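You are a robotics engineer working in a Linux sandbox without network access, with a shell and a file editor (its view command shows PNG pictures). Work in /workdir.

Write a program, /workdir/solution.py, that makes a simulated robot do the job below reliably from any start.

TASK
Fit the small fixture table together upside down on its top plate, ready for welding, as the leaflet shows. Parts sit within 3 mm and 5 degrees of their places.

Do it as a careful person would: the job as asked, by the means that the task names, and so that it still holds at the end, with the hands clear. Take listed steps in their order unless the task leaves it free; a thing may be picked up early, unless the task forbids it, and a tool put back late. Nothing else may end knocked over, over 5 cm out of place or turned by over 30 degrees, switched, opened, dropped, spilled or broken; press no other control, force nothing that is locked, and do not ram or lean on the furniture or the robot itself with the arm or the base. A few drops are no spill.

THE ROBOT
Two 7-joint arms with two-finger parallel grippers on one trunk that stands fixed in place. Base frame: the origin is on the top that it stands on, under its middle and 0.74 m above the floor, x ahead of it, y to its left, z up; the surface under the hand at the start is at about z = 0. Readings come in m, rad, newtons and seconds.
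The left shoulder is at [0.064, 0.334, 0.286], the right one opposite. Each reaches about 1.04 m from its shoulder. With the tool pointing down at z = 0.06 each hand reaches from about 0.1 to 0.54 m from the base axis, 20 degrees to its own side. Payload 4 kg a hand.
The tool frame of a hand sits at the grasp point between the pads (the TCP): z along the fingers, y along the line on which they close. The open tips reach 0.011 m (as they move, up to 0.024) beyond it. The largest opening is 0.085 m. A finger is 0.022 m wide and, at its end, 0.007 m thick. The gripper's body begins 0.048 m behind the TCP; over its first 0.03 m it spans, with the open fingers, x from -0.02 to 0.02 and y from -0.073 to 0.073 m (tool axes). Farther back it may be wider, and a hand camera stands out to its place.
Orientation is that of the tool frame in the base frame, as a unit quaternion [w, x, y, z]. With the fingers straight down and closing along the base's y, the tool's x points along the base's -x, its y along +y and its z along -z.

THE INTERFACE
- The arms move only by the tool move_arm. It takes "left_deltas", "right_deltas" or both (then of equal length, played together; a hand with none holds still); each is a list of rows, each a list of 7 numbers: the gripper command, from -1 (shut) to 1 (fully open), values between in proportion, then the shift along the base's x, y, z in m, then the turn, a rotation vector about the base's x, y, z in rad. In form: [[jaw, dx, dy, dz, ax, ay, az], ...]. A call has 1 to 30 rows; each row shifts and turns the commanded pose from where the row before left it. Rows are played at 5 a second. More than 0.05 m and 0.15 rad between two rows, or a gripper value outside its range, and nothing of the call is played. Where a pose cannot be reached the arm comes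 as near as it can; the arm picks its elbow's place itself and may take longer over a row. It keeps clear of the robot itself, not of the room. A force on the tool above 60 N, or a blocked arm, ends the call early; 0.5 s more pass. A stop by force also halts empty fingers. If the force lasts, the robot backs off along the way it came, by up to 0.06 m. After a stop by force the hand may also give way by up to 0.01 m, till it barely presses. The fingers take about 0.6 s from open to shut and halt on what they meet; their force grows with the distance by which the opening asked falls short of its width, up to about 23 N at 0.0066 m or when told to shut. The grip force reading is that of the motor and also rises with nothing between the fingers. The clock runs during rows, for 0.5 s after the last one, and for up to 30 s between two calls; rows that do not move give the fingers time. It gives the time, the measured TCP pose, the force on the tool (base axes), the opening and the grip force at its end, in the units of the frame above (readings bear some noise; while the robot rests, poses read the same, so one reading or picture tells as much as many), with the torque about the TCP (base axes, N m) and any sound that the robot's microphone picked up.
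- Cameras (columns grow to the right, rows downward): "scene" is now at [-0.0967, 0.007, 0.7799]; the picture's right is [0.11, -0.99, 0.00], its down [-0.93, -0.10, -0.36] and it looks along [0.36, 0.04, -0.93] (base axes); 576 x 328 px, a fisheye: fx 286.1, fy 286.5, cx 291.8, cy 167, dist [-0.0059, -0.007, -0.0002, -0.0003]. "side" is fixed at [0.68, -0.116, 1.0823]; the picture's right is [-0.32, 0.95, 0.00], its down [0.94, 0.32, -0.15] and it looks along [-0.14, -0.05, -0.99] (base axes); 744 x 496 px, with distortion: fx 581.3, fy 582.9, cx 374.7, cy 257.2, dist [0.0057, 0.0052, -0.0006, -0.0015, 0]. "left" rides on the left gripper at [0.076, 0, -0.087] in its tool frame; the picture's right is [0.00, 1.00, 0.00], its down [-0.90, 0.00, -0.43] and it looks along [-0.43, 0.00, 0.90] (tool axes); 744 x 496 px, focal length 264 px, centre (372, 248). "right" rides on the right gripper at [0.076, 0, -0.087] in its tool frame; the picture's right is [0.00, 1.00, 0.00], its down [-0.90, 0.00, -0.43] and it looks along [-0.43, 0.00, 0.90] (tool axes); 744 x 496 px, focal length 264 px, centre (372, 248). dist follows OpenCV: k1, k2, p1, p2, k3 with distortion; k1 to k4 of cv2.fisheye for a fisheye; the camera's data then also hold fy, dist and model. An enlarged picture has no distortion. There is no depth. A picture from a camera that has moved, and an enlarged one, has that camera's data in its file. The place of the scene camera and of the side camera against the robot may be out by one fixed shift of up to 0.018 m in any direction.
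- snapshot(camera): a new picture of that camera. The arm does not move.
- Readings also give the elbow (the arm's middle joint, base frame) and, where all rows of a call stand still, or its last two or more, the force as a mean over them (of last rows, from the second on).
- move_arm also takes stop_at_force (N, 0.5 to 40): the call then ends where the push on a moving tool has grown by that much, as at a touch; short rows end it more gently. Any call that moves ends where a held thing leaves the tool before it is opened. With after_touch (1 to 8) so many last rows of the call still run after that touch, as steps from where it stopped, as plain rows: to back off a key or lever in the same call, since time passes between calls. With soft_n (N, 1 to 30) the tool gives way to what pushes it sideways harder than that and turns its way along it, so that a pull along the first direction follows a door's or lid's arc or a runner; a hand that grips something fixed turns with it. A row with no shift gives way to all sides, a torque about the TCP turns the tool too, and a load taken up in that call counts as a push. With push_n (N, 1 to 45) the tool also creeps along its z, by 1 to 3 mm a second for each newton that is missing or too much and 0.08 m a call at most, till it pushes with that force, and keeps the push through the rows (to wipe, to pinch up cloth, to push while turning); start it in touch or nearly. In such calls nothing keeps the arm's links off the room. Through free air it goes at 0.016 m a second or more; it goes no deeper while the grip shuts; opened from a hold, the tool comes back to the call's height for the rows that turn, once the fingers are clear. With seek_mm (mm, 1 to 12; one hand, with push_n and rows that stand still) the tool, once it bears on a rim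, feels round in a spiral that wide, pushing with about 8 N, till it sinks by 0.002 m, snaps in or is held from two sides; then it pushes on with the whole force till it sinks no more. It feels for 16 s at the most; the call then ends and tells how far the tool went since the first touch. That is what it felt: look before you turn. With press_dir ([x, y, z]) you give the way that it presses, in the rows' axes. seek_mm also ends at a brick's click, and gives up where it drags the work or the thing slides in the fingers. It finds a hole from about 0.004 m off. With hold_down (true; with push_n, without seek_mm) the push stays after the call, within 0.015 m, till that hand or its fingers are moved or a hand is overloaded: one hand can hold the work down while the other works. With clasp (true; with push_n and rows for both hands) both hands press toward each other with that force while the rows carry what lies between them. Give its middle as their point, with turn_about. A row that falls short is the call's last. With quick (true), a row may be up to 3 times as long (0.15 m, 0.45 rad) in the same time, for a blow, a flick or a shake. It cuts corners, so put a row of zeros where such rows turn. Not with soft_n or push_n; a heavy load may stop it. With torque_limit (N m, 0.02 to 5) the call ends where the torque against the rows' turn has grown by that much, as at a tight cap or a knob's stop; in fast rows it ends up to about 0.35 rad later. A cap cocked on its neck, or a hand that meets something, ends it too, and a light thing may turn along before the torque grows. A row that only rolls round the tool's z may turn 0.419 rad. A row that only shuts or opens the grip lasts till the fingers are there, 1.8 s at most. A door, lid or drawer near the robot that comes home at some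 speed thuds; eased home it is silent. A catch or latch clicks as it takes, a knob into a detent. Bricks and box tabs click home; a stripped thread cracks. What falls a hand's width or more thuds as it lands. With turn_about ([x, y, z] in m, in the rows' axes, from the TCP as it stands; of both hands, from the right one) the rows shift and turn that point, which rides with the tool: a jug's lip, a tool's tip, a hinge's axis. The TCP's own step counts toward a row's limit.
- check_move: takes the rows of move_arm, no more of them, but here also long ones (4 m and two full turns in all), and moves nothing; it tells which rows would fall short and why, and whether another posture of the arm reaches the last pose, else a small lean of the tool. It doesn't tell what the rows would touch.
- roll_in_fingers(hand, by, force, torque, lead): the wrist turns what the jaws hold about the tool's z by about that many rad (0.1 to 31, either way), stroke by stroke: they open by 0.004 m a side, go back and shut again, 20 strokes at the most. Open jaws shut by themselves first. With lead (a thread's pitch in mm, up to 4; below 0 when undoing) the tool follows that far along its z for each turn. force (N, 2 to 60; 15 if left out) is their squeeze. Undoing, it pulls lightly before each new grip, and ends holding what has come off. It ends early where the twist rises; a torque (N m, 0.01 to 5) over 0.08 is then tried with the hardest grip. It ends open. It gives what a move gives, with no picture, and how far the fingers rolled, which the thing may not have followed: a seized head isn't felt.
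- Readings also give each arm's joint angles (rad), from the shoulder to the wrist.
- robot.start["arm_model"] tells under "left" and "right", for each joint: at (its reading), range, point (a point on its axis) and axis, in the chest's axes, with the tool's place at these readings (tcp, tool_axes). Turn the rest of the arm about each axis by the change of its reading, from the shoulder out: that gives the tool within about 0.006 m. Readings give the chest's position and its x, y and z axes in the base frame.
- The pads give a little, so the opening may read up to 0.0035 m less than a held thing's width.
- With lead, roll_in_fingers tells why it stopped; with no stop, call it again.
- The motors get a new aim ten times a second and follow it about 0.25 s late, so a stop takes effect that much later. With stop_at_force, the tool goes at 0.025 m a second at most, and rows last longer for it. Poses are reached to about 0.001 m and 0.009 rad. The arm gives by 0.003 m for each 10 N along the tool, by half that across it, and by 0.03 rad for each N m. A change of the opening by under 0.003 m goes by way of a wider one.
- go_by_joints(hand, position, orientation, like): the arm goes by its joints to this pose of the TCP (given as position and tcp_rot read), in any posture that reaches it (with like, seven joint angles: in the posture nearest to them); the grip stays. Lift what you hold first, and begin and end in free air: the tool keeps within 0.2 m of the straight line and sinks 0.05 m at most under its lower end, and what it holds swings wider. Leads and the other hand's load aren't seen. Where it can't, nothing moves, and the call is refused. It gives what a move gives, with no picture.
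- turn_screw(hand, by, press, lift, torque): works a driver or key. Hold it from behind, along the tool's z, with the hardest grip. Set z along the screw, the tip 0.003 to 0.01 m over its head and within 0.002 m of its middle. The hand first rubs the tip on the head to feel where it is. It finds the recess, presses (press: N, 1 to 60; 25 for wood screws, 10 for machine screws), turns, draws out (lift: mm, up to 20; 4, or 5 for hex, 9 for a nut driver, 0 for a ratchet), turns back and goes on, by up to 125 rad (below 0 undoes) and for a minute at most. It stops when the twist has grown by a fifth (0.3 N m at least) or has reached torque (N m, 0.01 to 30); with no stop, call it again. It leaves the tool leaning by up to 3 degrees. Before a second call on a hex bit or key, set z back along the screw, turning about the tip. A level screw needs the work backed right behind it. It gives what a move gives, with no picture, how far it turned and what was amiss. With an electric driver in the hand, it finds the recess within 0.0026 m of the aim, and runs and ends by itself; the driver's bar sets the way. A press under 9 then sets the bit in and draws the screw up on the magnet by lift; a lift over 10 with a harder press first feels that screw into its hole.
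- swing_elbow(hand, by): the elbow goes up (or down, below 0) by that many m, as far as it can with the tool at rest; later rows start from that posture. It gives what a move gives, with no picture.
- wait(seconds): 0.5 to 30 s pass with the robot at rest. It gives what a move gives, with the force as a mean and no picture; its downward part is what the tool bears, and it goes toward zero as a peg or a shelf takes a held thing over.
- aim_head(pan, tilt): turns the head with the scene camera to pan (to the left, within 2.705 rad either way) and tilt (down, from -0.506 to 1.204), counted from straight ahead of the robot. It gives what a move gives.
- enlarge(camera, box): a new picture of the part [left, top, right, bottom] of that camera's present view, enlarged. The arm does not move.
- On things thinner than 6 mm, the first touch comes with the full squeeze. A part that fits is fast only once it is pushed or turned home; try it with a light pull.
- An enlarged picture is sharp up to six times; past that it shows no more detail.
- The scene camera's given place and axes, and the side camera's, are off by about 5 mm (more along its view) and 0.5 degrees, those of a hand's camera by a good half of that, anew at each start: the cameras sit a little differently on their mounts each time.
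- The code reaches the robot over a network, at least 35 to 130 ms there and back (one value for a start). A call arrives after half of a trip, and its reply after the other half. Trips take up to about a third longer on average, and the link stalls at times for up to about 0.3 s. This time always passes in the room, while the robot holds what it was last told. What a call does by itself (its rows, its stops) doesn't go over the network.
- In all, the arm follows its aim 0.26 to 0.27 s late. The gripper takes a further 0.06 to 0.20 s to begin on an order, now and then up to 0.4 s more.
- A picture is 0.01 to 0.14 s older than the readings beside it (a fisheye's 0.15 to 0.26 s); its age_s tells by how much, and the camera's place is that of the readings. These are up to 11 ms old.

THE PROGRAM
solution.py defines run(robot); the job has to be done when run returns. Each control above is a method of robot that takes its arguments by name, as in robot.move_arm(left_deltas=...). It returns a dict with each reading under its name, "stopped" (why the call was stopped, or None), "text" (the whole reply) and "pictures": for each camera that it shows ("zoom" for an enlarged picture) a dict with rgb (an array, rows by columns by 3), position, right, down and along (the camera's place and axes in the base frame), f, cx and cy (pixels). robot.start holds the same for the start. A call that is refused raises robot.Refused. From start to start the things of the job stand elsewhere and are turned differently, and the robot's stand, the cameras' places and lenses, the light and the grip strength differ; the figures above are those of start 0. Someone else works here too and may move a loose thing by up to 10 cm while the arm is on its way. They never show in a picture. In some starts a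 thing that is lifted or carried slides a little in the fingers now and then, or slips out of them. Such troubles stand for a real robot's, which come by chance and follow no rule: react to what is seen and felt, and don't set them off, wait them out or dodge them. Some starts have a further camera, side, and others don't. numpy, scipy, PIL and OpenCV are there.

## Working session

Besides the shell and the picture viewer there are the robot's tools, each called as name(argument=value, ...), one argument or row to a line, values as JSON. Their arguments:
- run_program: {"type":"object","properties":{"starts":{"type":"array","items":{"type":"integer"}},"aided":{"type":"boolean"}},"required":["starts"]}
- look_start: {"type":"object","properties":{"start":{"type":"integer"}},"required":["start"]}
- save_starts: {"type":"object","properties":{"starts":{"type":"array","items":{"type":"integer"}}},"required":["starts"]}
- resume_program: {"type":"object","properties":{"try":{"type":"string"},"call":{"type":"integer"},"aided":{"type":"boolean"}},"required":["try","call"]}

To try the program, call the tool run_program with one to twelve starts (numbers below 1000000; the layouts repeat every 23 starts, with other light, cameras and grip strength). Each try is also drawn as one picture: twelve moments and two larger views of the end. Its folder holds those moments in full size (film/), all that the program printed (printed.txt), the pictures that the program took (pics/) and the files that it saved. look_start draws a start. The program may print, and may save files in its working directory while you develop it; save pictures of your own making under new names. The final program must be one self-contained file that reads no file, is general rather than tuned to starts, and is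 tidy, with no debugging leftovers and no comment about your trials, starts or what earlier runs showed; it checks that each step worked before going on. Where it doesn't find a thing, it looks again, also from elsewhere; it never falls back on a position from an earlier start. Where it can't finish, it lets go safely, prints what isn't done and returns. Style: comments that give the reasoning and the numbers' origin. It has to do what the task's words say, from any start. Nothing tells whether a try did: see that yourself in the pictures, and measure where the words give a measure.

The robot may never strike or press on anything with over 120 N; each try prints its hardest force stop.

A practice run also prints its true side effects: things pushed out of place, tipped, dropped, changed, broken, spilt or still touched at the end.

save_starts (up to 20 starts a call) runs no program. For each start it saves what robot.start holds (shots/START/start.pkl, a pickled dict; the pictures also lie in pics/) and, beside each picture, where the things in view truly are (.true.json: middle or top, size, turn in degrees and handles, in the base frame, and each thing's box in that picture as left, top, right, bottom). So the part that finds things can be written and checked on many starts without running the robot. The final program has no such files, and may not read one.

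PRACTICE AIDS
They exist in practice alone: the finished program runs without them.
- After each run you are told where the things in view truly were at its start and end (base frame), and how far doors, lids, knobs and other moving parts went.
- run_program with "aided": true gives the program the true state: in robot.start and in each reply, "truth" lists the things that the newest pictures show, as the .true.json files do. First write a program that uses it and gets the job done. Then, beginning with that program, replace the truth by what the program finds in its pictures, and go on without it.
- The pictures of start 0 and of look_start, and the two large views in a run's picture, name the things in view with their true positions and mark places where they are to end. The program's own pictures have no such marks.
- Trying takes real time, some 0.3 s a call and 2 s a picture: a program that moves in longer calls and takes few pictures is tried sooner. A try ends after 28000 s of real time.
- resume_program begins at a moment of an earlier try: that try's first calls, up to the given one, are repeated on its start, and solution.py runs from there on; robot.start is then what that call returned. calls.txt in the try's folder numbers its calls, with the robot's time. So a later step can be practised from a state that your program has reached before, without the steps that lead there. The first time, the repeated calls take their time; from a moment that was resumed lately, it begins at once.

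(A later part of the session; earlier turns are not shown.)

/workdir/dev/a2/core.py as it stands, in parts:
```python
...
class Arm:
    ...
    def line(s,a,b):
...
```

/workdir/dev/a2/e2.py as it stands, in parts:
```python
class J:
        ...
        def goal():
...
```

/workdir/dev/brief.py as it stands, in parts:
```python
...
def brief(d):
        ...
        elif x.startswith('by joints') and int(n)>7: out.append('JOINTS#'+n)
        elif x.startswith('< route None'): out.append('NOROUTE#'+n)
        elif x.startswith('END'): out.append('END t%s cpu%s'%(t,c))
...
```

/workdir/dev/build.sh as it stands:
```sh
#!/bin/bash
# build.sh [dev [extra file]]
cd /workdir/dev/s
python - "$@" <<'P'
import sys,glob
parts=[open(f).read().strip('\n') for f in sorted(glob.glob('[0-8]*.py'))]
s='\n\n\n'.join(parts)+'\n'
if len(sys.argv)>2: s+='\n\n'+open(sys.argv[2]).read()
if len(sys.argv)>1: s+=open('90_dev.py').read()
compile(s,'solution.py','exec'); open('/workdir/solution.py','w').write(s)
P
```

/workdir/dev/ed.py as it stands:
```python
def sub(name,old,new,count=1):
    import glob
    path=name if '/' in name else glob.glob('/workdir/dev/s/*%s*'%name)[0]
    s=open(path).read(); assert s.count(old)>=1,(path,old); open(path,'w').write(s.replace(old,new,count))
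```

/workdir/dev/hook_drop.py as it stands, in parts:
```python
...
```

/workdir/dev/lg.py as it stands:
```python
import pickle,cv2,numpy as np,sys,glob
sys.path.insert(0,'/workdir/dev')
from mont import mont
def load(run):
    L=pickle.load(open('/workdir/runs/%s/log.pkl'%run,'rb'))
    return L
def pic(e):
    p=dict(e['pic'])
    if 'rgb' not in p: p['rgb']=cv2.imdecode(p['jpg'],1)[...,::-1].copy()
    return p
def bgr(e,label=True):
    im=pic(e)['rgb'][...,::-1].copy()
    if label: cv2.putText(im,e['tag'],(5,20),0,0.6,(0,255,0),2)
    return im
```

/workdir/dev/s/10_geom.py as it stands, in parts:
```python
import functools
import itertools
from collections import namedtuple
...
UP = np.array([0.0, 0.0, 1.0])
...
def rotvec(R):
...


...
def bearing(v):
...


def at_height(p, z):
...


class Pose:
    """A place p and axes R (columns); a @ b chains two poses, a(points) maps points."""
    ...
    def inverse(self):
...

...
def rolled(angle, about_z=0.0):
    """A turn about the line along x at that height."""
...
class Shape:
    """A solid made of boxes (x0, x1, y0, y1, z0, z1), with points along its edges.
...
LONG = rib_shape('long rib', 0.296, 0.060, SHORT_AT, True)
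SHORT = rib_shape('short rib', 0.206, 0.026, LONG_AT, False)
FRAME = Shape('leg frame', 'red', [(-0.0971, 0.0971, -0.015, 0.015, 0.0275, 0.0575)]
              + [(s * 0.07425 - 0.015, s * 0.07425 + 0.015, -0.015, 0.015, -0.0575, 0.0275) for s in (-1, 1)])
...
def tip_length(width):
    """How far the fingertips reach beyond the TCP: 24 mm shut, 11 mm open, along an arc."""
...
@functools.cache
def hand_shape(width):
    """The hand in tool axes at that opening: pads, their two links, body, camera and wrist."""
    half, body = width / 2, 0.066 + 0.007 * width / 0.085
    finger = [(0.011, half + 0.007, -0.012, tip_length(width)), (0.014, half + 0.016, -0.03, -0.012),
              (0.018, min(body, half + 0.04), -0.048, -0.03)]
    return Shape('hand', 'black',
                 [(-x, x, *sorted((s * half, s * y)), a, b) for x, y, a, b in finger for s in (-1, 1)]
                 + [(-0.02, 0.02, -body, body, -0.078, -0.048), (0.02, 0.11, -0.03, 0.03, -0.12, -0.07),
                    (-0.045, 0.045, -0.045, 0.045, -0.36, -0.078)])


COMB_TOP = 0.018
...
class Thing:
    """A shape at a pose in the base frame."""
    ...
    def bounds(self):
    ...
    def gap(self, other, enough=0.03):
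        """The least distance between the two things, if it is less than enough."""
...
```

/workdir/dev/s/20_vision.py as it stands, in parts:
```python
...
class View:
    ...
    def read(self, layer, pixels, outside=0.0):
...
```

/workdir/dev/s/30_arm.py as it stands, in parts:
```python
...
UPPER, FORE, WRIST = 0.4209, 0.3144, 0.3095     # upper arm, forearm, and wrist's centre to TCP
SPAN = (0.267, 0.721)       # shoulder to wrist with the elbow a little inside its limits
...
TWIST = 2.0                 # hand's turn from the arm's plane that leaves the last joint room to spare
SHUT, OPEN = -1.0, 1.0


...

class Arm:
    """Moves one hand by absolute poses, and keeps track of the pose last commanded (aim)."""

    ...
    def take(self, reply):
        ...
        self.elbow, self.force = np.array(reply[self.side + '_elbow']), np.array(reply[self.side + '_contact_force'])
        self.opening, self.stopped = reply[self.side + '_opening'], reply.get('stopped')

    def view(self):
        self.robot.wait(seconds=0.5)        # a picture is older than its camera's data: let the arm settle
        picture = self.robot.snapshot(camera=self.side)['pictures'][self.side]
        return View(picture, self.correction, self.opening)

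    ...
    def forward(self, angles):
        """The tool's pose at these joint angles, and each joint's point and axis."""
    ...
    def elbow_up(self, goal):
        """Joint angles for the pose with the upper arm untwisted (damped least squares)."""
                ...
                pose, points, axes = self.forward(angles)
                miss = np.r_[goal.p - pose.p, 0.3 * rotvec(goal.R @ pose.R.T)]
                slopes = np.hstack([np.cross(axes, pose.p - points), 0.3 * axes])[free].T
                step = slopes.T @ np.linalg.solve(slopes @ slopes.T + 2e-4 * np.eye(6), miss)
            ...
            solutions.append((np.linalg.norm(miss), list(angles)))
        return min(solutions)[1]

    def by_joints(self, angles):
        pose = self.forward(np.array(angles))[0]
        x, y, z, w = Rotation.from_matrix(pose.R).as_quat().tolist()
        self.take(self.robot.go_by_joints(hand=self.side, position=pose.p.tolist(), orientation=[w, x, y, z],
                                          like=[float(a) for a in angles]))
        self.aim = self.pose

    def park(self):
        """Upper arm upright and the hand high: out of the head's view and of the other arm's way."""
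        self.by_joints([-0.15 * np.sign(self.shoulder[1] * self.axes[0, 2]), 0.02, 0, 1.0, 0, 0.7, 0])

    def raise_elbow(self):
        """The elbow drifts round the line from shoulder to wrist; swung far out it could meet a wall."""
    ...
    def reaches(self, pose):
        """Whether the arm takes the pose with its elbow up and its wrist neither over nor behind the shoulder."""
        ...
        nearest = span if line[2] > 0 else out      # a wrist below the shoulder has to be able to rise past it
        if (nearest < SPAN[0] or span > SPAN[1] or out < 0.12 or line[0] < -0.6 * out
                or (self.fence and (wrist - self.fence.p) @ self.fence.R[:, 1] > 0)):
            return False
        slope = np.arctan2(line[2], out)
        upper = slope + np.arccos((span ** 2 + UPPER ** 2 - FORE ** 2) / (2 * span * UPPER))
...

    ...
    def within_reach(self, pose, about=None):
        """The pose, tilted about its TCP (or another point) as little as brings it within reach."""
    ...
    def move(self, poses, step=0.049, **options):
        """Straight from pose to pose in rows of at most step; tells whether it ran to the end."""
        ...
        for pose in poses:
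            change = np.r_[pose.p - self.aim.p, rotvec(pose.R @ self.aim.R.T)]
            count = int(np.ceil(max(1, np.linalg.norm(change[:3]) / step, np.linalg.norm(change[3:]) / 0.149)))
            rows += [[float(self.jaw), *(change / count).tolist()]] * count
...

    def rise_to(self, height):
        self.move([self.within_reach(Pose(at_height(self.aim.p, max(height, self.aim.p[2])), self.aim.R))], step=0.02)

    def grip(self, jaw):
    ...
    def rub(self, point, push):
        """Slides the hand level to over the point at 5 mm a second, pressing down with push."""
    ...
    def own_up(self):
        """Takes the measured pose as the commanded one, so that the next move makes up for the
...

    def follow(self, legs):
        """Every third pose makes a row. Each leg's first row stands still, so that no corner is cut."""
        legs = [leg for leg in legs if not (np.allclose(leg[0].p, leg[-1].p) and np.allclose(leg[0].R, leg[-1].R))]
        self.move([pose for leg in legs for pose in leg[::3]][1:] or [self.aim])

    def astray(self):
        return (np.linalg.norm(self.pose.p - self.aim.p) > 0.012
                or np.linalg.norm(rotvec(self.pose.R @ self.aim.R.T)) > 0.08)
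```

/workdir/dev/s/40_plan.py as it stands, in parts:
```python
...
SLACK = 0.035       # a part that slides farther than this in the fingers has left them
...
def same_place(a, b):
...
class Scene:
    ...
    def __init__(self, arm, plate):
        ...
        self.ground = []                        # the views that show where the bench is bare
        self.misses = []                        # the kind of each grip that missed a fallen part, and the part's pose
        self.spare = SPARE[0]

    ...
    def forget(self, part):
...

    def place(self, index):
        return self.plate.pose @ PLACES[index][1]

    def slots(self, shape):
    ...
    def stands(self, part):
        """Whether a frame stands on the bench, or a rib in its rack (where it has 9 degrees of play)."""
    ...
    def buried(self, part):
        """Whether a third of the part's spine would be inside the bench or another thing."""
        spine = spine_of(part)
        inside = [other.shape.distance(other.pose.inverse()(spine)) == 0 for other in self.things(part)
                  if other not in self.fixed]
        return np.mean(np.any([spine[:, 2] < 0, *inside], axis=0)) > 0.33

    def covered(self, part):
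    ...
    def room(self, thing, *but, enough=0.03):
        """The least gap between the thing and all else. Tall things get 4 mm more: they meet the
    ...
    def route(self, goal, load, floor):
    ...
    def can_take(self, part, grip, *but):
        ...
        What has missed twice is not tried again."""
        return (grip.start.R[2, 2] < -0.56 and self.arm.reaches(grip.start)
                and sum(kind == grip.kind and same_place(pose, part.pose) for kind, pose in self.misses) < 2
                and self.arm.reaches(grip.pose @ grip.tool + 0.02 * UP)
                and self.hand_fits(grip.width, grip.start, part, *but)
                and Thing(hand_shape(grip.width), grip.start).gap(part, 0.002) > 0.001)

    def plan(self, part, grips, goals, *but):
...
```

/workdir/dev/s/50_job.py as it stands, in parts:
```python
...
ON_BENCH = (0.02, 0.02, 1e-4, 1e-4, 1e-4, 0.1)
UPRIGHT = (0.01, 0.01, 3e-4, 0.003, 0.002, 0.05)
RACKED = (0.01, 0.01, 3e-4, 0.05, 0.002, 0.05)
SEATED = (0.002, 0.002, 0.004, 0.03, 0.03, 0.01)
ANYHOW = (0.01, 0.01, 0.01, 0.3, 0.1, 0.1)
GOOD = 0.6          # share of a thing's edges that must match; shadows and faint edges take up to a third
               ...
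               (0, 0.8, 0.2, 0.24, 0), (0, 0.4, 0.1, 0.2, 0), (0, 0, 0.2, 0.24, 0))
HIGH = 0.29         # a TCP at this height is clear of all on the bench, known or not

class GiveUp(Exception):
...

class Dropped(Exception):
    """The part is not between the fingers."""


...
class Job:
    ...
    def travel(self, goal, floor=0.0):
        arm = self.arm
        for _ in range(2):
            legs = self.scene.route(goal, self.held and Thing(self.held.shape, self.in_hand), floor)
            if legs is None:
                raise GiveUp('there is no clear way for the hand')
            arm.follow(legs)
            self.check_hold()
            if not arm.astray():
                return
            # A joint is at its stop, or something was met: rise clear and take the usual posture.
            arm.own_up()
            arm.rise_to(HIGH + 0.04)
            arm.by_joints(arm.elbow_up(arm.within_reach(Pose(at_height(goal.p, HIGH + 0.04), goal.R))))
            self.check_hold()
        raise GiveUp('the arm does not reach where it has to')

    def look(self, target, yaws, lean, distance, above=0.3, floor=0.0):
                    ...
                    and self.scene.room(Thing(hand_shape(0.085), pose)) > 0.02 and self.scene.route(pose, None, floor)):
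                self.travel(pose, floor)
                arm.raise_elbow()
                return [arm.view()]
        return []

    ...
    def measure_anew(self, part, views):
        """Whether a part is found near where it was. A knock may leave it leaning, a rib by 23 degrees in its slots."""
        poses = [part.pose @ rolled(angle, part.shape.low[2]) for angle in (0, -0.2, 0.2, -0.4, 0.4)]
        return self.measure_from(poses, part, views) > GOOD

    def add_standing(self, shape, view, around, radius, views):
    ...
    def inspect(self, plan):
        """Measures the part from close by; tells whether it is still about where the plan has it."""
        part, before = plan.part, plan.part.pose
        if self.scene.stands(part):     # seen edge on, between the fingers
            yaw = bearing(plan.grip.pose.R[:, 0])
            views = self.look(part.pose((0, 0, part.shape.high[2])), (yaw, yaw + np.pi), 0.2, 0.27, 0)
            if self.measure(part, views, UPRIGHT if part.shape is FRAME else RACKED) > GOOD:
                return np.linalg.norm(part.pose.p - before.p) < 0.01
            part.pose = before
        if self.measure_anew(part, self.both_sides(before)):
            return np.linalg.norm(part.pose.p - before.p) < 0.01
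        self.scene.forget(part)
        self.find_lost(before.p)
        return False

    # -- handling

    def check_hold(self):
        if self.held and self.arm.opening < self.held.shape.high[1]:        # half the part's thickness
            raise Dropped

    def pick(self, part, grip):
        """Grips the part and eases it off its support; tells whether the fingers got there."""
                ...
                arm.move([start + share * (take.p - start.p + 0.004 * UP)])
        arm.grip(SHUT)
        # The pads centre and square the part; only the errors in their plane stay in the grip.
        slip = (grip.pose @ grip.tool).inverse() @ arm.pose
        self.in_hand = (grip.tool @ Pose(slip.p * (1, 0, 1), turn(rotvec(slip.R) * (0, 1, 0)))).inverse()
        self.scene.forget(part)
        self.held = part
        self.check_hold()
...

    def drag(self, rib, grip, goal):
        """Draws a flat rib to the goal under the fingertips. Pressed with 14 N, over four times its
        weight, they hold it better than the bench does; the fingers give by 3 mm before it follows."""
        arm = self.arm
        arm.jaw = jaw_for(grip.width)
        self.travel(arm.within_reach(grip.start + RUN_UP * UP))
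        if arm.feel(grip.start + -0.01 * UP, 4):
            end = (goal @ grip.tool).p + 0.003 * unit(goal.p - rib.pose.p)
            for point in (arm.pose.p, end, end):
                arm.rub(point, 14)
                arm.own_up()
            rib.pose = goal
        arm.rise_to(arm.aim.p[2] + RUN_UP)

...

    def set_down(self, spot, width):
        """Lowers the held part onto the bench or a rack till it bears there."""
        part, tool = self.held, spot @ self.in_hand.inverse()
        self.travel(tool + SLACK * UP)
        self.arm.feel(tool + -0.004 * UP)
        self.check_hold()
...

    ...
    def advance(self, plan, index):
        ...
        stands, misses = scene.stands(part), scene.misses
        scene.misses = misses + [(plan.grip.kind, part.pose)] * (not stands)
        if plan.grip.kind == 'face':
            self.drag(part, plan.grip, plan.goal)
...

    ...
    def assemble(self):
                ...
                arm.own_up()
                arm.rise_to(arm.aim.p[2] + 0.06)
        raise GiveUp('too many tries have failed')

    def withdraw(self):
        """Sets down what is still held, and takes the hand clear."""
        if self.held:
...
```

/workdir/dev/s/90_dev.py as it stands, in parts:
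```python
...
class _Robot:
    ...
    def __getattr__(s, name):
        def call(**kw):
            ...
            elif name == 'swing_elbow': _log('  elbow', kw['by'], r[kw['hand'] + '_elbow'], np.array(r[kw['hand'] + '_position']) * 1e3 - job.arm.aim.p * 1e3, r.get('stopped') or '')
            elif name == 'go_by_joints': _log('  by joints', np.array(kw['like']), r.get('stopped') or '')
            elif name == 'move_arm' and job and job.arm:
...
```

```bash
cd /workdir; python - <<'P'
import pickle,glob,collections
import numpy as np
np.set_printoptions(precision=2,suppress=True,linewidth=200)
for f in sorted(glob.glob('/workdir/runs/02[0-2]*/hist.pkl')):
    H=pickle.load(open(f,'rb')); h='right' if int(f.split('start')[1].split('/')[0])%23==0 else 'left'
    prev=None; odd=False; t=0
    for n,(name,st,r) in enumerate(H):
        if h+'_joint angles' not in r: continue
        q=np.array(r[h+'_joint angles']); o=q[5]<0 or abs(q[2])>1.3 or abs(q[4])>1.9
        if o and not odd and n>4: print(f.split('/')[3],n+1,name,'/'.join(st[-3:]),prev,'->',q,np.array(r[h+'_position']),'%.1f'%(r['time']-t))
        odd=o; prev=q; t=r['time']
P
```

```text
020_start0 204 move_arm assemble/advance/pick [ 0.94  1.09  0.96  1.99  1.33  0.01 -1.05] -> [ 0.93  1.29  1.1   1.93  1.26 -0.19 -1.07] [ 0.64 -0.39  0.03] 2.6
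020_start0 247 move_arm both_sides/look/travel [-0.06  0.58 -0.77  1.56  0.42  1.38 -0.01] -> [-1.43  0.3  -1.44  2.42 -0.14  0.38  0.95] [ 0.36 -0.27  0.18] 3.0
020_start10 265 move_arm find_lost/look/travel [-0.07  0.57 -1.14  2.29  0.81  0.75 -0.08] -> [-1.09  0.67 -2.15  2.06  0.47  1.31  0.36] [0.27 0.21 0.3 ] 2.3
020_start11 120 move_arm advance/pick/travel [ 0.67  0.51  0.43  1.84 -0.14  0.36 -0.21] -> [ 0.98  1.04  0.87  2.    0.39 -0.5   0.42] [0.67 0.16 0.06] 4.1
020_start11 182 move_arm advance/pick/travel [ 0.04  0.55 -0.48  1.82  0.94  0.54 -1.17] -> [ 0.09  0.93 -0.47  1.97  2.39  0.82 -0.95] [0.67 0.17 0.06] 4.1
020_start11 341 move_arm advance/pick/travel [ 0.   -0.3  -0.82  2.39 -0.46  0.89  1.04] -> [-1.15 -0.59 -2.13  2.33 -0.58  0.75  1.03] [0.13 0.12 0.08] 3.9
020_start12 202 move_arm advance/pick/travel [ 0.22 -0.33 -0.85  2.39 -0.42  0.9   0.76] -> [-0.99 -0.57 -2.14  2.35 -0.59  0.76  0.89] [0.08 0.12 0.08] 3.4
020_start2 75 move_arm advance/pick/travel [ 0.46  0.47  0.1   1.87  0.42  0.37 -0.76] -> [ 1.17  1.27  1.22  2.05  0.71 -0.69 -0.15] [0.66 0.17 0.06] 5.1
020_start2 101 move_arm advance/pick/travel [ 0.53  0.51  0.21  1.81  0.26  0.38 -0.63] -> [ 1.09  1.18  1.07  1.97  0.61 -0.55  0.02] [0.68 0.17 0.06] 4.3
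020_start2 181 move_arm advance/pick/travel [-0.03  0.56 -0.36  1.75  0.54  0.4  -0.48] -> [-0.16  0.98 -0.61  1.89  2.57  0.64 -0.71] [0.71 0.18 0.06] 4.7
020_start2 314 move_arm advance/pick/travel [ 0.02 -0.28 -0.83  2.4  -0.44  0.85  1.01] -> [-1.09 -0.65 -2.02  2.33 -0.67  0.79  1.14] [0.13 0.12 0.08] 3.0
020_start5 216 move_arm advance/pick/travel [ 0.03 -0.3  -0.81  2.39 -0.44  0.89  1.01] -> [-1.16 -0.59 -2.13  2.34 -0.59  0.74  1.05] [0.13 0.12 0.08] 3.9
021_start10 265 move_arm find_lost/look/travel [-0.27  0.39 -1.1   1.85  0.39  1.14  0.61] -> [-1.03  0.27 -1.45  1.86  0.09  1.17  1.14] [0.37 0.21 0.3 ] 1.4
021_start10 274 move_arm both_sides/look/travel [ 0.61  0.18 -1.23  2.42  0.76  0.98 -2.36] -> [-0.3   0.61 -1.33  1.97  0.45  1.17 -1.21] [0.28 0.13 0.2 ] 6.8
021_start10 317 move_arm advance/set_down/travel [ 0.08  0.75 -0.98  2.34  1.14  0.67 -0.35] -> [-0.3   0.54 -1.45  2.15  0.65  1.02  0.08] [0.27 0.13 0.18] 2.0
021_start13 147 move_arm advance/pick/travel [ 0.88  0.57  0.77  1.85 -0.63  0.43  0.23] -> [ 0.91  1.04  0.7   2.05 -0.03 -0.64  0.84] [0.67 0.17 0.06] 4.5
021_start14 40 move_arm find_lost/look/travel [ 0.57  0.42 -0.68  1.82  0.32  1.01 -1.38] -> [-0.67  0.16 -1.61  1.92  0.04  1.07  0.62] [0.25 0.06 0.3 ] 3.5
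021_start14 90 move_arm find_lost/look/travel [ 0.86  0.06  0.78  2.2  -0.05  0.89 -0.56] -> [ 1.29 -0.33  1.35  1.96  0.12  1.28  1.58] [0.33 0.37 0.29] 5.2
021_start14 107 move_arm advance/set_down/travel [ 0.84  0.34  1.04  2.35 -0.48  0.67  0.69] -> [ 1.12  0.41  1.3   2.33 -0.57  0.78  0.06] [0.33 0.3  0.13] 2.4
021_start14 110 move_arm advance/set_down/let_go [ 0.98  0.48  1.14  2.38 -0.72  0.68  0.19] -> [ 1.17  0.37  1.33  2.32 -0.51  0.8  -0.  ] [0.33 0.29 0.15] 1.2
021_start14 188 move_arm advance/pick/travel [ 0.7   0.51  0.48  1.84 -0.2   0.36 -0.15] -> [ 1.06  1.19  0.97  2.05  0.23 -0.67  0.39] [0.67 0.17 0.06] 4.4
021_start14 336 move_arm advance/pick/travel [ 0.2  -0.34 -0.85  2.39 -0.42  0.91  0.79] -> [-0.97 -0.57 -2.13  2.35 -0.59  0.77  0.88] [0.08 0.12 0.08] 3.3
021_start15 187 move_arm advance/pick/travel [ 0.04 -0.3  -0.81  2.39 -0.44  0.89  1.  ] -> [-1.15 -0.59 -2.12  2.33 -0.59  0.76  1.05] [0.13 0.12 0.08] 3.6
021_start17 227 move_arm advance/pick/travel [-0.32 -0.3  -0.92  2.37 -0.51  0.9   1.29] -> [-1.26 -0.6  -2.06  2.33 -0.64  0.74  1.26] [0.17 0.12 0.08] 2.7
021_start18 160 move_arm advance/pick/travel [ 0.07  0.53 -0.43  1.81  0.88  0.53 -1.11] -> [ 0.2   0.95 -0.32  2.04  2.56  0.94 -1.2 ] [0.67 0.17 0.06] 4.1
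021_start18 254 move_arm advance/pick/travel [ 0.46  0.64  0.21  1.55  0.12  0.49 -0.48] -> [ 1.01  1.29  1.07  1.76  0.53 -0.46 -0.02] [0.76 0.16 0.06] 4.3
021_start18 263 move_arm advance/pick/travel [ 0.47  0.64  0.2   1.55  0.15  0.5  -0.52] -> [ 1.01  1.29  1.07  1.78  0.49 -0.49  0.02] [0.75 0.17 0.06] 4.4
021_start18 484 move_arm both_sides/look/travel [ 0.22  0.1  -0.6   2.1  -0.09  1.09 -0.78] -> [ 0.09 -0.52 -1.6   2.36 -0.02  0.83 -1.67] [0.08 0.13 0.18] 2.0
021_start19 86 move_arm both_sides/look/travel [ 0.8   0.67  0.71  1.34 -0.45  1.49 -0.15] -> [ 2.02  0.48  1.4   2.29 -0.3   0.41 -0.56] [0.36 0.1  0.18] 1.9
021_start20 178 move_arm advance/pick/travel [-0.02 -0.3  -0.84  2.39 -0.45  0.89  1.03] -> [-1.13 -0.59 -2.12  2.33 -0.58  0.75  1.03] [0.13 0.12 0.08] 4.1
021_start21 176 move_arm both_sides/look/travel [ 0.04  0.17 -0.79  2.06 -0.02  1.1  -0.83] -> [ 0.02 -0.55 -1.57  2.36 -0.06  0.8  -1.54] [0.09 0.13 0.18] 2.1
021_start21 363 move_arm over_plate/look/travel [-0.15  0.97 -1.14  1.35  0.88  1.35  0.59] -> [-0.5   0.78 -1.32  1.52  0.74  1.42  0.72] [0.51 0.23 0.24] 2.3
021_start23 424 move_arm over_plate/look/travel [-0.62  0.78 -1.13  1.74  0.78  1.14  0.03] -> [-0.82  0.56 -1.37  1.83  0.59  1.22  0.07] [ 0.43 -0.29  0.24] 1.2
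021_start23 464 move_arm advance/set_down/travel [ 2.11 -0.3   0.62  2.11  0.96  0.96  0.41] -> [-0.53 -1.81 -2.03  2.38 -0.72 -0.55  0.26] [0.25 0.1  0.14] 7.6
021_start9 403 move_arm advance/pick/travel [ 0.63  0.57  0.36  1.7   0.07  0.45 -0.54] -> [ 1.02  1.14  0.97  1.84  0.62 -0.35  0.01] [0.71 0.16 0.06] 4.3
021_start9 616 move_arm advance/pick/travel [ 0.62  0.54  0.4   1.77 -0.1   0.39 -0.24] -> [ 0.94  1.05  0.87  1.94  0.43 -0.48  0.39] [0.7  0.17 0.07] 4.7
021_start9 723 move_arm advance/pick/travel [ 0.15 -0.37 -0.89  2.38 -0.46  0.93  0.81] -> [-0.95 -0.6  -2.06  2.35 -0.64  0.79  0.95] [0.08 0.12 0.08] 3.2
021_start9 795 move_arm assemble/advance/let_go [-0.2   0.77 -1.25  2.14  0.94  0.97 -0.03] -> [-0.27  0.7  -1.36  2.07  0.81  1.06  0.07] [0.33 0.13 0.15] 1.2
022_start13 146 move_arm advance/pick/travel [ 0.54  0.49  0.25  1.84  0.15  0.35 -0.48] -> [ 1.14  1.32  1.14  2.06  0.4  -0.73  0.1 ] [0.67 0.17 0.06] 7.7
022_start13 297 move_arm advance/pick/travel [ 0.15 -0.36 -0.88  2.39 -0.46  0.92  0.83] -> [-0.94 -0.61 -2.05  2.35 -0.65  0.8   0.96] [0.08 0.12 0.08] 2.8
022_start16 170 move_arm advance/set_down/travel [ 0.    0.58  0.15  2.1  -0.28  0.47 -0.02] -> [-0.72  1.41 -1.35  2.13  3.08  0.39 -0.06] [0.59 0.06 0.2 ] 11.7
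022_start18 229 move_arm advance/pick/travel [ 0.85  0.55  0.7   1.84 -0.5   0.41  0.1 ] -> [ 0.95  1.07  0.76  2.06  0.03 -0.65  0.74] [0.67 0.17 0.06] 7.4
022_start19 109 move_arm advance/pick/travel [ 0.46  0.48  0.12  1.84  0.32  0.37 -0.63] -> [ 1.19  1.4   1.23  2.07  0.47 -0.78 -0.05] [0.67 0.17 0.06] 7.4
022_start23 256 move_arm advance/pick/travel [ 0.61  0.5   0.48  1.86  0.35  0.58 -1.27] -> [ 0.95  1.11  0.97  1.98  1.38 -0.01 -1.11] [ 0.62 -0.36  0.06] 8.1
022_start25 173 move_arm advance/pick/travel [ 0.59  0.54  0.36  1.77 -0.05  0.39 -0.28] -> [ 0.96  1.08  0.89  1.93  0.46 -0.49  0.34] [0.7  0.17 0.06] 7.2
022_start29 204 move_arm advance/pick/travel [ 0.83  0.61  0.72  1.77 -0.58  0.45  0.18] -> [ 0.78  0.95  0.58  1.92  0.02 -0.41  0.95] [0.7  0.16 0.06] 7.1
022_start29 306 move_arm advance/pick/travel [ 0.18 -0.34 -0.88  2.38 -0.43  0.91  0.78] -> [-0.98 -0.58 -2.13  2.35 -0.6   0.77  0.9 ] [0.08 0.12 0.08] 3.3
```

```bash
cd /workdir; grep -h " elbow" runs/022*/trace.txt | awk '{$1="";$2="";print}' | cut -c1-120 | sort -k3 -n | tail -8; python - <<'P'
import pickle,glob,collections
import numpy as np
np.set_printoptions(precision=2,suppress=True,linewidth=200)
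o=collections.defaultdict(list)
for f in sorted(glob.glob('/workdir/runs/022*/hist.pkl')):
    H=pickle.load(open(f,'rb')); h='right' if int(f.split('start')[1].split('/')[0])%23==0 else 'left'
    for n,(name,st,r) in enumerate(H):
        for k in r:
            if 'out of reach' in k and name!='move_arm': print(n+1,name,r[k][:150])
        if name=='move_arm' and st[-1:]==['pick'] and r[h+'_grasp_force']>15: o[round(r[h+'_opening']*1e3*2)/2].append(1)
print(sorted((k,len(v)) for k,v in o.items()))
P
```

```text
  #462 elbow 0.11175538484762101 [-0.1735, 0.291, 0.6344] [-0.2 -0.3 -0.3]
  #129 elbow 0.12539703092547544 [0.2217, 0.154, 0.6329] [-2.6 -0.2 3.9]
  #570 elbow 0.12643441729702518 [-0.001, 0.1814, 0.6776] [-0.2 -0.4 -0.4]
  #454 elbow 0.14297011095232492 [0.0929, 0.1182, 0.6485] [-1. -0.1 0.4]
  #148 elbow 0.19570816265940238 [0.2356, 0.1649, 0.63] [ 1. -0.7 -2.7]
  #366 elbow 0.20371889739677707 [-0.0043, 0.3016, 0.6994] [-0.5 1. 1.2]
  #159 elbow 0.20564851927982325 [0.2263, 0.164, 0.6336] [ 3.4 -1.1 -2.6]
  #458 elbow 0.2704695445592913 [-0.2541, 0.1069, 0.4547] [-1.2 0.2 -0.2]
125 swing_elbow row 1
129 swing_elbow row 1
133 swing_elbow row 1
137 swing_elbow row 1
144 swing_elbow row 1
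155 swing_elbow row 1
[(3.5, 2), (4.0, 129), (4.5, 8), (5.0, 1), (29.5, 3), (30.0, 55), (30.5, 2), (36.0, 26), (36.5, 2)]
```

```bash
cd /workdir; cat > /tmp/a.py <<'P'
exec(open('/workdir/dev/tv.py').read())
rows=[]
for f in sorted(glob.glob('/workdir/runs/02[0-2]*/hist.pkl')):
    H=pickle.load(open(f,'rb')); h='right' if int(f.split('start')[1].split('/')[0])%23==0 else 'left'
    sh=np.array([0.064,0.334*(1 if h=='left' else -1),0.286])
    for n,(name,st,r) in enumerate(H):
        if h+'_joint angles' not in r or n<6: continue
        w,x,y,z=r[h+'_tcp_rot']; p=Pose(r[h+'_position'],Rotation.from_quat([x,y,z,w]).as_matrix()); wr=p((0,0,-WRIST))
        seg=np.linspace(sh,wr,50); d=np.hypot(seg[:,0],seg[:,1]).min()
        rows.append((d,f.split('/')[3],n+1,'/'.join(st[-3:]),wr,np.array(r[h+'_elbow']),'body' in r['text']))
rows.sort(key=lambda r:r[0]); seen=set()
for r in rows:
    if (r[1],r[2]//12) in seen and not r[-1]: continue
    seen.add((r[1],r[2]//12))
    if len(seen)<22 or r[-1]: print('%.3f'%r[0],*r[1:])
P
python /tmp/a.py; grep -n "#43[5-9]\|#44[0-5]" runs/022_start29/trace.txt | cut -c1-220
```

```text
0.017 022_start29 445 withdraw/lower/let_go [ 0.   -0.09  0.23] [-0.   -0.01  0.53] True
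0.018 022_start29 440 advance/set_down/travel [ 0.   -0.09  0.39] [-0.05  0.11  0.63] True
0.068 022_start29 418 advance/set_down/travel [ 0.07 -0.11  0.3 ] [-0.02  0.03  0.57] False
0.092 021_start17 311 advance/pick/travel [0.08 0.04 0.38] [0.   0.15 0.66] False
0.093 021_start23 471 inspect/look/travel [-0.06 -0.08  0.44] [-0.27 -0.28  0.54] False
0.095 021_start23 464 advance/set_down/travel [ 0.01 -0.1   0.13] [-0.3  -0.14  0.18] False
0.096 020_start10 278 advance/pick/travel [0.08 0.05 0.38] [-0.07  0.15  0.64] False
0.097 021_start14 336 advance/pick/travel [0.08 0.06 0.38] [-0.08  0.15  0.64] False
0.097 020_start11 364 advance/pick/travel [0.08 0.06 0.39] [0.01 0.17 0.67] False
0.097 021_start17 314 assemble/advance/pick [0.08 0.05 0.36] [-0.    0.13  0.65] False
0.097 021_start15 210 advance/pick/travel [0.08 0.05 0.39] [0.01 0.17 0.67] False
0.098 022_start29 306 advance/pick/travel [0.08 0.05 0.38] [-0.08  0.14  0.64] False
0.099 020_start6 196 advance/pick/travel [0.08 0.05 0.39] [0.15 0.18 0.67] False
0.099 022_start13 297 advance/pick/travel [0.08 0.06 0.38] [-0.1   0.14  0.63] False
0.099 021_start21 285 advance/pick/travel [0.08 0.06 0.38] [0.02 0.16 0.67] False
0.100 020_start12 202 advance/pick/travel [0.08 0.06 0.38] [-0.08  0.14  0.64] False
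0.100 020_start8 200 advance/pick/travel [0.08 0.06 0.38] [0.16 0.17 0.67] False
0.100 021_start10 400 advance/pick/travel [0.08 0.05 0.39] [0.   0.16 0.67] False
0.100 021_start9 723 advance/pick/travel [0.08 0.06 0.38] [-0.09  0.14  0.63] False
0.100 020_start1 337 advance/pick/travel [0.08 0.06 0.38] [0.16 0.17 0.66] False
0.100 020_start2 349 advance/pick/travel [0.08 0.06 0.38] [0.02 0.16 0.67] False
0.171 020_start2 268 both_sides/look/travel [0.12 0.12 0.49] [-0.2   0.07  0.5 ] True
461: 750.1 c122 #435       picture 79
462: 750.1 c124 #435     < measure_anew True leg frame@(0.3601 0.0414 0.0503 y119.9 t71) vs truth [-1.1 -0.6  0.3] yaw -0.1 tilt 71.3/71
463: 750.1 c124 #435    < inspect True cpu 2.4
464: 750.1 c124 #435    > pick leg frame@(0.3601 0.0414 0.0503 y119.9 t71) [side cost 0.00 tool-tilt 22 roll -68]
465: 758.3 c124 #437       move ['stop_at_force'] pos-aim [-1.1  1.6 -0.3] z 72.2 F [0.  0.1 1. ] o 51.0  
466: 760.7 c124 #439    < pick True vs truth [-0.9 -0.1 -0.1] yaw -0.2 tilt 71.4/71
467: 760.7 c124 #439    > set_down (0.2400 -0.0788 0.0575 y-89.9 t0) 0.05
468: 760.7 c127 #439      < route legs 3 height 0.275 cpu 2.4
469: 766.9 c127 #440        move [] pos-aim [-44.4  52.2 139.5] z 274.5 F [ 0.3  0.1 -4.6] o 30.1  ['left hand out of reach, approached as far as the arm can: row 14 (row 14: the arm would me']
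470: 768.0 c127 #441      REFUSED go_by_joints it found no way there; nothing moved
471: 768.0 c127 #441      ! travel Refused('it found no way there; nothing moved') 
472: 768.0 c127 #441     ! set_down Refused('it found no way there; nothing moved') 
473: 768.0 c127 #441    ! advance Refused('it found no way there; nothing moved') [([0.276, -0.033, 0.288], 101.0, 23), ([0.276, 0.301, 0.058], -164.0, 0)]
474: 768.0 c127 #441   ! assemble Refused('it found no way there; nothing moved') 
475: 768.0 c127 #441  > withdraw
476: 768.0 c127 #441   > lower
477: 774.8 c127 #442      move ['stop_at_force'] pos-aim [  0.6   0.4 160.6] z 180.6 F [ 0.   0.1 -3.7] o 30.1  
478: 778.7 c127 #443    MOVED leaflet [0.492, -0.154, 0.133] [0.498, -0.17, 0.133] -171.0 -167.0
479: 778.7 c127 #443      move ['stop_at_force'] pos-aim [ 0.1  0.5 85.4] z 105.4 F [ 0.7  0.8 -4.5] o 30.1 stopped in row 17 (left hand): the force 
480: 778.7 c127 #443    > let_go 0.04
481: 779.7 c127 #444     MOVED leaflet [0.498, -0.17, 0.133] [0.504, -0.181, 0.133] -167.0 -164.0
482: 780.4 c127 #445       move [] pos-aim [ -1.6  40.  -17.2] z 105.6 F [ 0.7 -0.6 -0.5] o 42.4  ['left hand out of reach, approached as far as the arm can: row 1 (row 1: the arm would meet']
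```

```bash
cd /workdir; cp -r dev/s dev/s_old5; cat > /tmp/e.py <<'P'
exec(open('/workdir/dev/ed.py').read())
sub('geom','''def hand_shape(width):
    """The hand in tool axes at that opening: pads, their two links, body, camera and wrist."""
    half, body = width / 2, 0.066 + 0.007 * width / 0.085
    finger = [(0.011, half + 0.007, -0.012, tip_length(width)), (0.014, half + 0.016, -0.03, -0.012),
              (0.018, min(body, half + 0.04), -0.048, -0.03)]
    return Shape('hand', 'black',
                 [(-x, x, *sorted((s * half, s * y)), a, b) for x, y, a, b in finger for s in (-1, 1)]
                 + [(-0.02, 0.02, -body, body, -0.078, -0.048), (0.02, 0.11, -0.03, 0.03, -0.12, -0.07),
                    (-0.045, 0.045, -0.045, 0.045, -0.36, -0.078)])
''','''def hand_shape(width, hollow=False):
    """The hand in tool axes at that opening: fingertips, pads, their two links, body, camera and wrist.

    A finger is 7 mm thick only over its last 3 mm, and 15 mm behind that. Unless hollow, the room
    between the fingers counts as filled: nothing but the part to be gripped may get there.
    """
    half, body, tip = width / 2, 0.066 + 0.007 * width / 0.085, tip_length(width)
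    finger = [(0.011, half + 0.007, tip - 0.003, tip), (0.011, half + 0.015, -0.012, tip - 0.003),
              (0.014, half + 0.016, -0.03, -0.012), (0.018, min(body, half + 0.04), -0.048, -0.03)]
    return Shape('hand', 'black',
                 [(-x, x, *across, a, b) for x, y, a, b in finger
                  for across in ([(-y, -half), (half, y)] if hollow else [(-y, y)])]
                 + [(-0.02, 0.02, -body, body, -0.078, -0.048), (0.02, 0.11, -0.03, 0.03, -0.12, -0.07),
                    (-0.045, 0.045, -0.045, 0.045, -0.36, -0.078)])
''')
sub('plan','Thing(hand_shape(grip.width), grip.start).gap(part, 0.002)','Thing(hand_shape(grip.width, True), grip.start).gap(part, 0.002)')
# arm
sub('arm','''SHUT, OPEN = -1.0, 1.0
''','''BY_POST = 0.085             # how near the arm's plane may come to the head's post: half of both their widths
RAISED = {1: 0.02, 3: 1.0}  # shoulder and elbow angles with the upper arm upright and the hand over 0.5 m high
SHUT, OPEN = -1.0, 1.0
''')
sub('arm','''class Arm:
''','''def raised(angles):
    return np.array([RAISED.get(joint, angle) for joint, angle in enumerate(angles)])


def shift_and_turn(start, end):
    return np.r_[end.p - start.p, rotvec(end.R @ start.R.T)]


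class Arm:
''')
sub('arm','''        self.opening, self.stopped = reply[self.side + '_opening'], reply.get('stopped')
''','''        self.opening, self.angles = reply[self.side + '_opening'], np.array(reply[self.side + '_joint angles'])
        self.stopped = bool(reply.get('stopped')) or 'out of reach' in reply.get('text', '')
''')
sub('arm','''        self.robot.wait(seconds=0.5)        # a picture is older than its camera's data: let the arm settle
''','''        self.take(self.robot.wait(seconds=0.5))     # a picture is older than its camera's data: let the arm settle
        self.own_up()
''')
sub('arm','''                miss = np.r_[goal.p - pose.p, 0.3 * rotvec(goal.R @ pose.R.T)]
''','''                miss = shift_and_turn(pose, goal) * np.repeat((1, 0.3), 3)
''')
sub('arm','''        return min(solutions)[1]

    def by_joints(self, angles):
        pose = self.forward(np.array(angles))[0]
        x, y, z, w = Rotation.from_matrix(pose.R).as_quat().tolist()
        self.take(self.robot.go_by_joints(hand=self.side, position=pose.p.tolist(), orientation=[w, x, y, z],
                                          like=[float(a) for a in angles]))
        self.aim = self.pose
''','''        return np.array(min(solutions)[1])

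    def by_joints(self, angles, depth=0):
        """Goes to that posture. Where the robot finds no way that is straight enough, it goes in stages:
        by way of raised postures, in which all joints can turn high over the bench, and in halves of those."""
        pose = self.forward(angles)[0]
        x, y, z, w = Rotation.from_matrix(pose.R).as_quat().tolist()
        try:
            self.take(self.robot.go_by_joints(hand=self.side, position=pose.p.tolist(), orientation=[w, x, y, z],
                                              like=angles.tolist()))
        except self.robot.Refused:
            if depth > 3:
                raise
            stages = [(self.angles + angles) / 2] if depth else [raised(self.angles), raised(angles)]
            for stage in (*stages, angles):
                self.by_joints(stage, depth + 1)
        self.aim = self.pose
''')
sub('arm','''        self.by_joints([-0.15 * np.sign(self.shoulder[1] * self.axes[0, 2]), 0.02, 0, 1.0, 0, 0.7, 0])
''','''        self.by_joints(raised([-0.15 * np.sign(self.shoulder[1] * self.axes[0, 2]), 0, 0, 0, 0, 0.7, 0]))
''')
sub('arm','''        if (nearest < SPAN[0] or span > SPAN[1] or out < 0.12 or line[0] < -0.6 * out
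                or (self.fence and (wrist - self.fence.p) @ self.fence.R[:, 1] > 0)):
            return False
''','''        if nearest < SPAN[0] or span > SPAN[1] or out < 0.12 or line[0] < -0.6 * out:
            return False
        past_post = self.shoulder + line * np.clip(-self.shoulder[:2] @ line[:2] / out ** 2, 0, 1)
        if np.hypot(*past_post[:2]) < BY_POST or (self.fence and (wrist - self.fence.p) @ self.fence.R[:, 1] > 0):
            return False
''')
sub('arm','''            change = np.r_[pose.p - self.aim.p, rotvec(pose.R @ self.aim.R.T)]
''','''            change = shift_and_turn(self.aim, pose)
''')
sub('arm','''        self.move([self.within_reach(Pose(at_height(self.aim.p, max(height, self.aim.p[2])), self.aim.R))], step=0.02)
''','''        goal = self.within_reach(Pose(at_height(self.aim.p, max(height, self.aim.p[2])), self.aim.R))
        if not self.move([goal], step=0.02):        # a call also ends where the fingers part from a thing
            self.move([goal], step=0.02)
''')
sub('arm','''    def follow(self, legs):
        """Every third pose makes a row. Each leg's first row stands still, so that no corner is cut."""
        legs = [leg for leg in legs if not (np.allclose(leg[0].p, leg[-1].p) and np.allclose(leg[0].R, leg[-1].R))]
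        self.move([pose for leg in legs for pose in leg[::3]][1:] or [self.aim])

    def astray(self):
        return (np.linalg.norm(self.pose.p - self.aim.p) > 0.012
                or np.linalg.norm(rotvec(self.pose.R @ self.aim.R.T)) > 0.08)''','''    def follow(self, legs, stride=3):
        """Goes along the legs if the robot says that it can from its present posture; tells whether it got there.

        Every so many poses make a row. Each leg's first row stands still, so that no corner is cut.
        """
        legs = [leg for leg in legs if np.abs(shift_and_turn(leg[0], leg[-1])).max() > 1e-6]
        poses = [pose for leg in legs for pose in leg[::stride]][1:] or [self.aim]
        some = poses[::-(len(poses) // 31 + 1)][::-1]       # a check takes 30 rows at the most
        rows = [[float(self.jaw), *shift_and_turn(a, b).tolist()] for a, b in zip([self.aim, *some], some)]
        if 'would fall short' in self.robot.check_move(**{self.side + '_deltas': rows})['text']:
            return False
        if not self.move(poses):
            return False
        miss = shift_and_turn(self.pose, self.aim)
        return np.linalg.norm(miss[:3]) < 0.012 and np.linalg.norm(miss[3:]) < 0.08''')
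# plan
sub('plan','''        self.misses = []                        # the kind of each grip that missed a fallen part, and the part's pose
''','''        self.misses = []                        # the kind of each grip that has missed, and the part's pose
''')
sub('plan','''    def place(self, index):
''','''    def missed(self, part, kind=None):
        """How often a grip (of that kind) has missed the part as it lies now."""
        return sum(kind in (None, tried) and same_place(pose, part.pose) for tried, pose in self.misses)

    def place(self, index):
''')
sub('plan','''        return (grip.start.R[2, 2] < -0.56 and self.arm.reaches(grip.start)
                and sum(kind == grip.kind and same_place(pose, part.pose) for kind, pose in self.misses) < 2
''','''        return (grip.start.R[2, 2] < -0.56 and self.arm.reaches(grip.start) and self.missed(part, grip.kind) < 2
''')
sub('plan','''        """Whether a third of the part's spine would be inside the bench or another thing."""
''','''        """Whether a third of the part's spine would be inside another thing, or a corner well inside the bench."""
''')
sub('plan','''        return np.mean(np.any([spine[:, 2] < 0, *inside], axis=0)) > 0.33
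''','''        return np.mean(np.any(inside, axis=0)) > 0.33 or part.bounds()[0][2] < -0.006
''')
# job
sub('job','''class Dropped(Exception):''','''class NoWay(GiveUp):
    """The hand does not get to a pose."""


class Dropped(Exception):''')
sub('job','''        for _ in range(2):
            legs = self.scene.route(goal, self.held and Thing(self.held.shape, self.in_hand), floor)
            if legs is None:
                raise GiveUp('there is no clear way for the hand')
            arm.follow(legs)
            self.check_hold()
            if not arm.astray():
                return
            # A joint is at its stop, or something was met: rise clear and take the usual posture.
            arm.own_up()
            arm.rise_to(HIGH + 0.04)
            arm.by_joints(arm.elbow_up(arm.within_reach(Pose(at_height(goal.p, HIGH + 0.04), goal.R))))
            self.check_hold()
        raise GiveUp('the arm does not reach where it has to')
''','''        for again in (False, True):
            if again:       # a joint would come to its stop, or something was met: rise and take the usual posture
                arm.rise_to(HIGH + 0.04)
                arm.by_joints(arm.elbow_up(arm.within_reach(Pose(at_height(goal.p, HIGH + 0.04), goal.R))))
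                self.check_hold()
            legs = self.scene.route(goal, self.held and Thing(self.held.shape, self.in_hand), floor)
            arrived = legs and arm.follow(legs)
            self.check_hold()
            if arrived:
                return
        raise NoWay('the hand finds no way to where it has to go')
''')
sub('job','''                self.travel(pose, floor)
                arm.raise_elbow()
                return [arm.view()]
''','''                with contextlib.suppress(NoWay):
                    self.travel(pose, floor)
                    arm.raise_elbow()
                    return [arm.view()]
''')
sub('geom','import functools\n','import contextlib\nimport functools\n')
sub('job','''        """Whether a part is found near where it was. A knock may leave it leaning, a rib by 23 degrees in its slots."""
        poses = [part.pose @ rolled(angle, part.shape.low[2]) for angle in (0, -0.2, 0.2, -0.4, 0.4)]
        return self.measure_from(poses, part, views) > GOOD
''','''        """Whether a part is found near where it was. A knock may leave it leaning: a rib by 23 degrees in slots."""
        poses = [part.pose @ rolled(angle, part.shape.low[2]) for angle in (0, -0.2, 0.2, -0.4, 0.4)]
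        return self.measure(part, views, ANYHOW, 0.003) > SURE + 0.1 or self.measure_from(poses, part, views) > GOOD
''')
sub('job','''        """Measures the part from close by; tells whether it is still about where the plan has it."""
        part, before = plan.part, plan.part.pose
        if self.scene.stands(part):     # seen edge on, between the fingers
            yaw = bearing(plan.grip.pose.R[:, 0])
            views = self.look(part.pose((0, 0, part.shape.high[2])), (yaw, yaw + np.pi), 0.2, 0.27, 0)
            if self.measure(part, views, UPRIGHT if part.shape is FRAME else RACKED) > GOOD:
                return np.linalg.norm(part.pose.p - before.p) < 0.01
            part.pose = before
        if self.measure_anew(part, self.both_sides(before)):
            return np.linalg.norm(part.pose.p - before.p) < 0.01
        self.scene.forget(part)
''','''        """Measures the part from close by; tells whether it is still about where the plan has it.

        Where all stands in order, one view edge on will do. Else its neighbours are measured with it.
        """
        scene, part, before = self.scene, plan.part, plan.part.pose
        near = [other for other in scene.loose if other is not part and other.gap(part, 0.05) < 0.05]
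        if all(map(scene.stands, [part, *near])) and not scene.missed(part):
            yaw = bearing(plan.grip.pose.R[:, 0])
            views = self.look(part.pose((0, 0, part.shape.high[2])), (yaw, yaw + np.pi), 0.2, 0.27, 0)
            if self.measure(part, views, STANDING[part.shape]) > GOOD:
                return np.linalg.norm(part.pose.p - before.p) < 0.01
            part.pose = before
        views = self.both_sides(before)
        for other in near:
            pose = other.pose
            if self.measure(other, views, STANDING[other.shape] if scene.stands(other) else ANYHOW) < SURE:
                other.pose = pose
        if self.measure_anew(part, views):
            return np.linalg.norm(part.pose.p - before.p) < 0.01
        scene.forget(part)
''')
sub('job','''UPRIGHT = (0.01, 0.01, 3e-4, 0.003, 0.002, 0.05)
RACKED = (0.01, 0.01, 3e-4, 0.05, 0.002, 0.05)
''','''UPRIGHT = (0.01, 0.01, 3e-4, 0.003, 0.002, 0.05)
RACKED = (0.01, 0.01, 3e-4, 0.05, 0.002, 0.05)
STANDING = {LONG: RACKED, SHORT: RACKED, FRAME: UPRIGHT}
''')
sub('job','''        arm.grip(SHUT)
        # The pads centre''','''        arm.grip(SHUT)
        across = 0.036 if grip.kind == 'side' and part.shape is not FRAME else 2 * part.shape.high[1]
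        if arm.opening > across + 0.0025:       # it is askew, or something else is caught with it
            self.let_go(grip.width)
            return False
        # The pads centre''')
sub('job','''        self.scene.forget(part)
        self.held = part
        self.check_hold()
        way = grip.pose.R[:, 2] if grip.pose.R[2, 2] > 0.97 else UP     # out of a slot in the part's own plane
        arm.move([arm.within_reach(arm.aim + 0.022 * way)], step=0.008)
''','''        self.scene.forget(part)
        self.held = part
        self.check_hold()
        way = grip.pose.R[:, 2] if grip.pose.R[2, 2] > 0.97 else UP     # out of a slot in the part's own plane
        lift = SKIM if part.shape is FRAME and self.scene.stands(part) else COMB_TOP + 0.004
        arm.move([arm.within_reach(arm.aim + lift * way)], step=0.008)
''')
sub('job','''        """Draws a flat rib to the goal under the fingertips. Pressed with 14 N, over four times its
        weight, they hold it better than the bench does; the fingers give by 3 mm before it follows."""
''','''        """Draws a flat rib to the goal under the fingertips.

        Pressed with 14 N, over four times its weight, they hold it better than the bench does. The fingers
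        give by 3 mm before it follows. The arm gives too, so the hand is sent on by as much as it lags;
        that is taken back before it lifts off, or it would spring on.
        """
''')
sub('job','''            for point in (arm.pose.p, end, end):
                arm.rub(point, 14)
                arm.own_up()
''','''            for point in (arm.pose.p, end):
                arm.rub(point, 14)
            for point in (2 * end - arm.pose.p, end):
                arm.rub(point, 14)
''')
sub('job','''    def set_down(self, spot, width):
        """Lowers the held part onto the bench or a rack till it bears there."""
        part, tool = self.held, spot @ self.in_hand.inverse()
        self.travel(tool + SLACK * UP)
''','''    def skim(self, goal):
        """Shifts the held part straight to the goal, if that way is clear, at a third of the usual speed.

        A frame is tall and stands near the bench's edge, so it is lifted no more than it has to be.
        """
        scene, legs = self.scene, self.arm.legs(goal, 0, [])
        return all(scene.room(Thing(hand_shape(0.03), pose)) > 0.01
                   and scene.room(Thing(self.held.shape, pose @ self.in_hand + 0.003 * UP)) > SKIM
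                   for pose in itertools.chain(*legs)) and self.arm.follow(legs, 1)

    def set_down(self, spot, width):
        """Lowers the held part onto the bench or a rack till it bears there."""
        part, tool = self.held, spot @ self.in_hand.inverse()
        if not (part.shape is FRAME and self.scene.stands(part) and self.skim(tool + SKIM * UP)):
            self.check_hold()
            self.travel(tool + SLACK * UP)
''')
sub('job','''HIGH = 0.29 ''','''SKIM = 0.005        # a frame lifted by this much is off the bench, for all that the arm gives
HIGH = 0.29 ''')
sub('job','''        scene.misses = misses + [(plan.grip.kind, part.pose)] * (not stands)
''','''        scene.misses = misses + [(plan.grip.kind, part.pose)]
''')
sub('job','''                arm.rise_to(arm.aim.p[2] + 0.06)
        raise''','''                arm.rise_to(arm.aim.p[2] + 0.06)
            except NoWay:
                if self.held:
                    self.lower()
        raise''')
# recorder
sub('90_dev',"elif name == 'go_by_joints':","""elif name == 'check_move':
                if 'short' in r['text'] or _S['n'] < 12: _log('  CHECK', r['text'][:170])
            elif name == 'wait' and job and job.arm:
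                e = np.array(r[job.arm.side + '_position']) - job.arm.aim.p
                if np.linalg.norm(e) > 0.0015: _log('  rest error', e * 1e3)
            elif name == 'go_by_joints':""")
sub('/workdir/dev/brief.py',"        elif x.startswith('< route None')","        elif x.startswith('CHECK') and 'would fall' in x: out.append('SHORT#'+n)\n        elif x.startswith('< skim'): out.append('skim'+x[7])\n        elif x.startswith('< route None')")
P
python /tmp/e.py && dev/build.sh dev && (time python dev/t_stress.py 0 100 & python dev/t_stress.py 500 560 frames; wait) 2>&1 | cut -c1-200
```

```text
Still running in the background as job /tmp/bash_jobs.1000/15805e4bfc41 (pid 7085).
```

```bash
cat /tmp/bash_jobs.1000/15805e4bfc41/stdout; ps aux | grep t_stress | head -3
```

```text
agent     7318  0.0  0.0   4320  2584 ?        S    23:39   0:00 grep t_stress
```

```bash
cd /workdir; dev/build.sh dev /workdir/dev/hook_drop.py; python -c "import ast;ast.parse(open('solution.py').read())"; sleep 120; cat /tmp/bash_jobs.1000/15805e4bfc41/stdout
```

```text
(no output)
```

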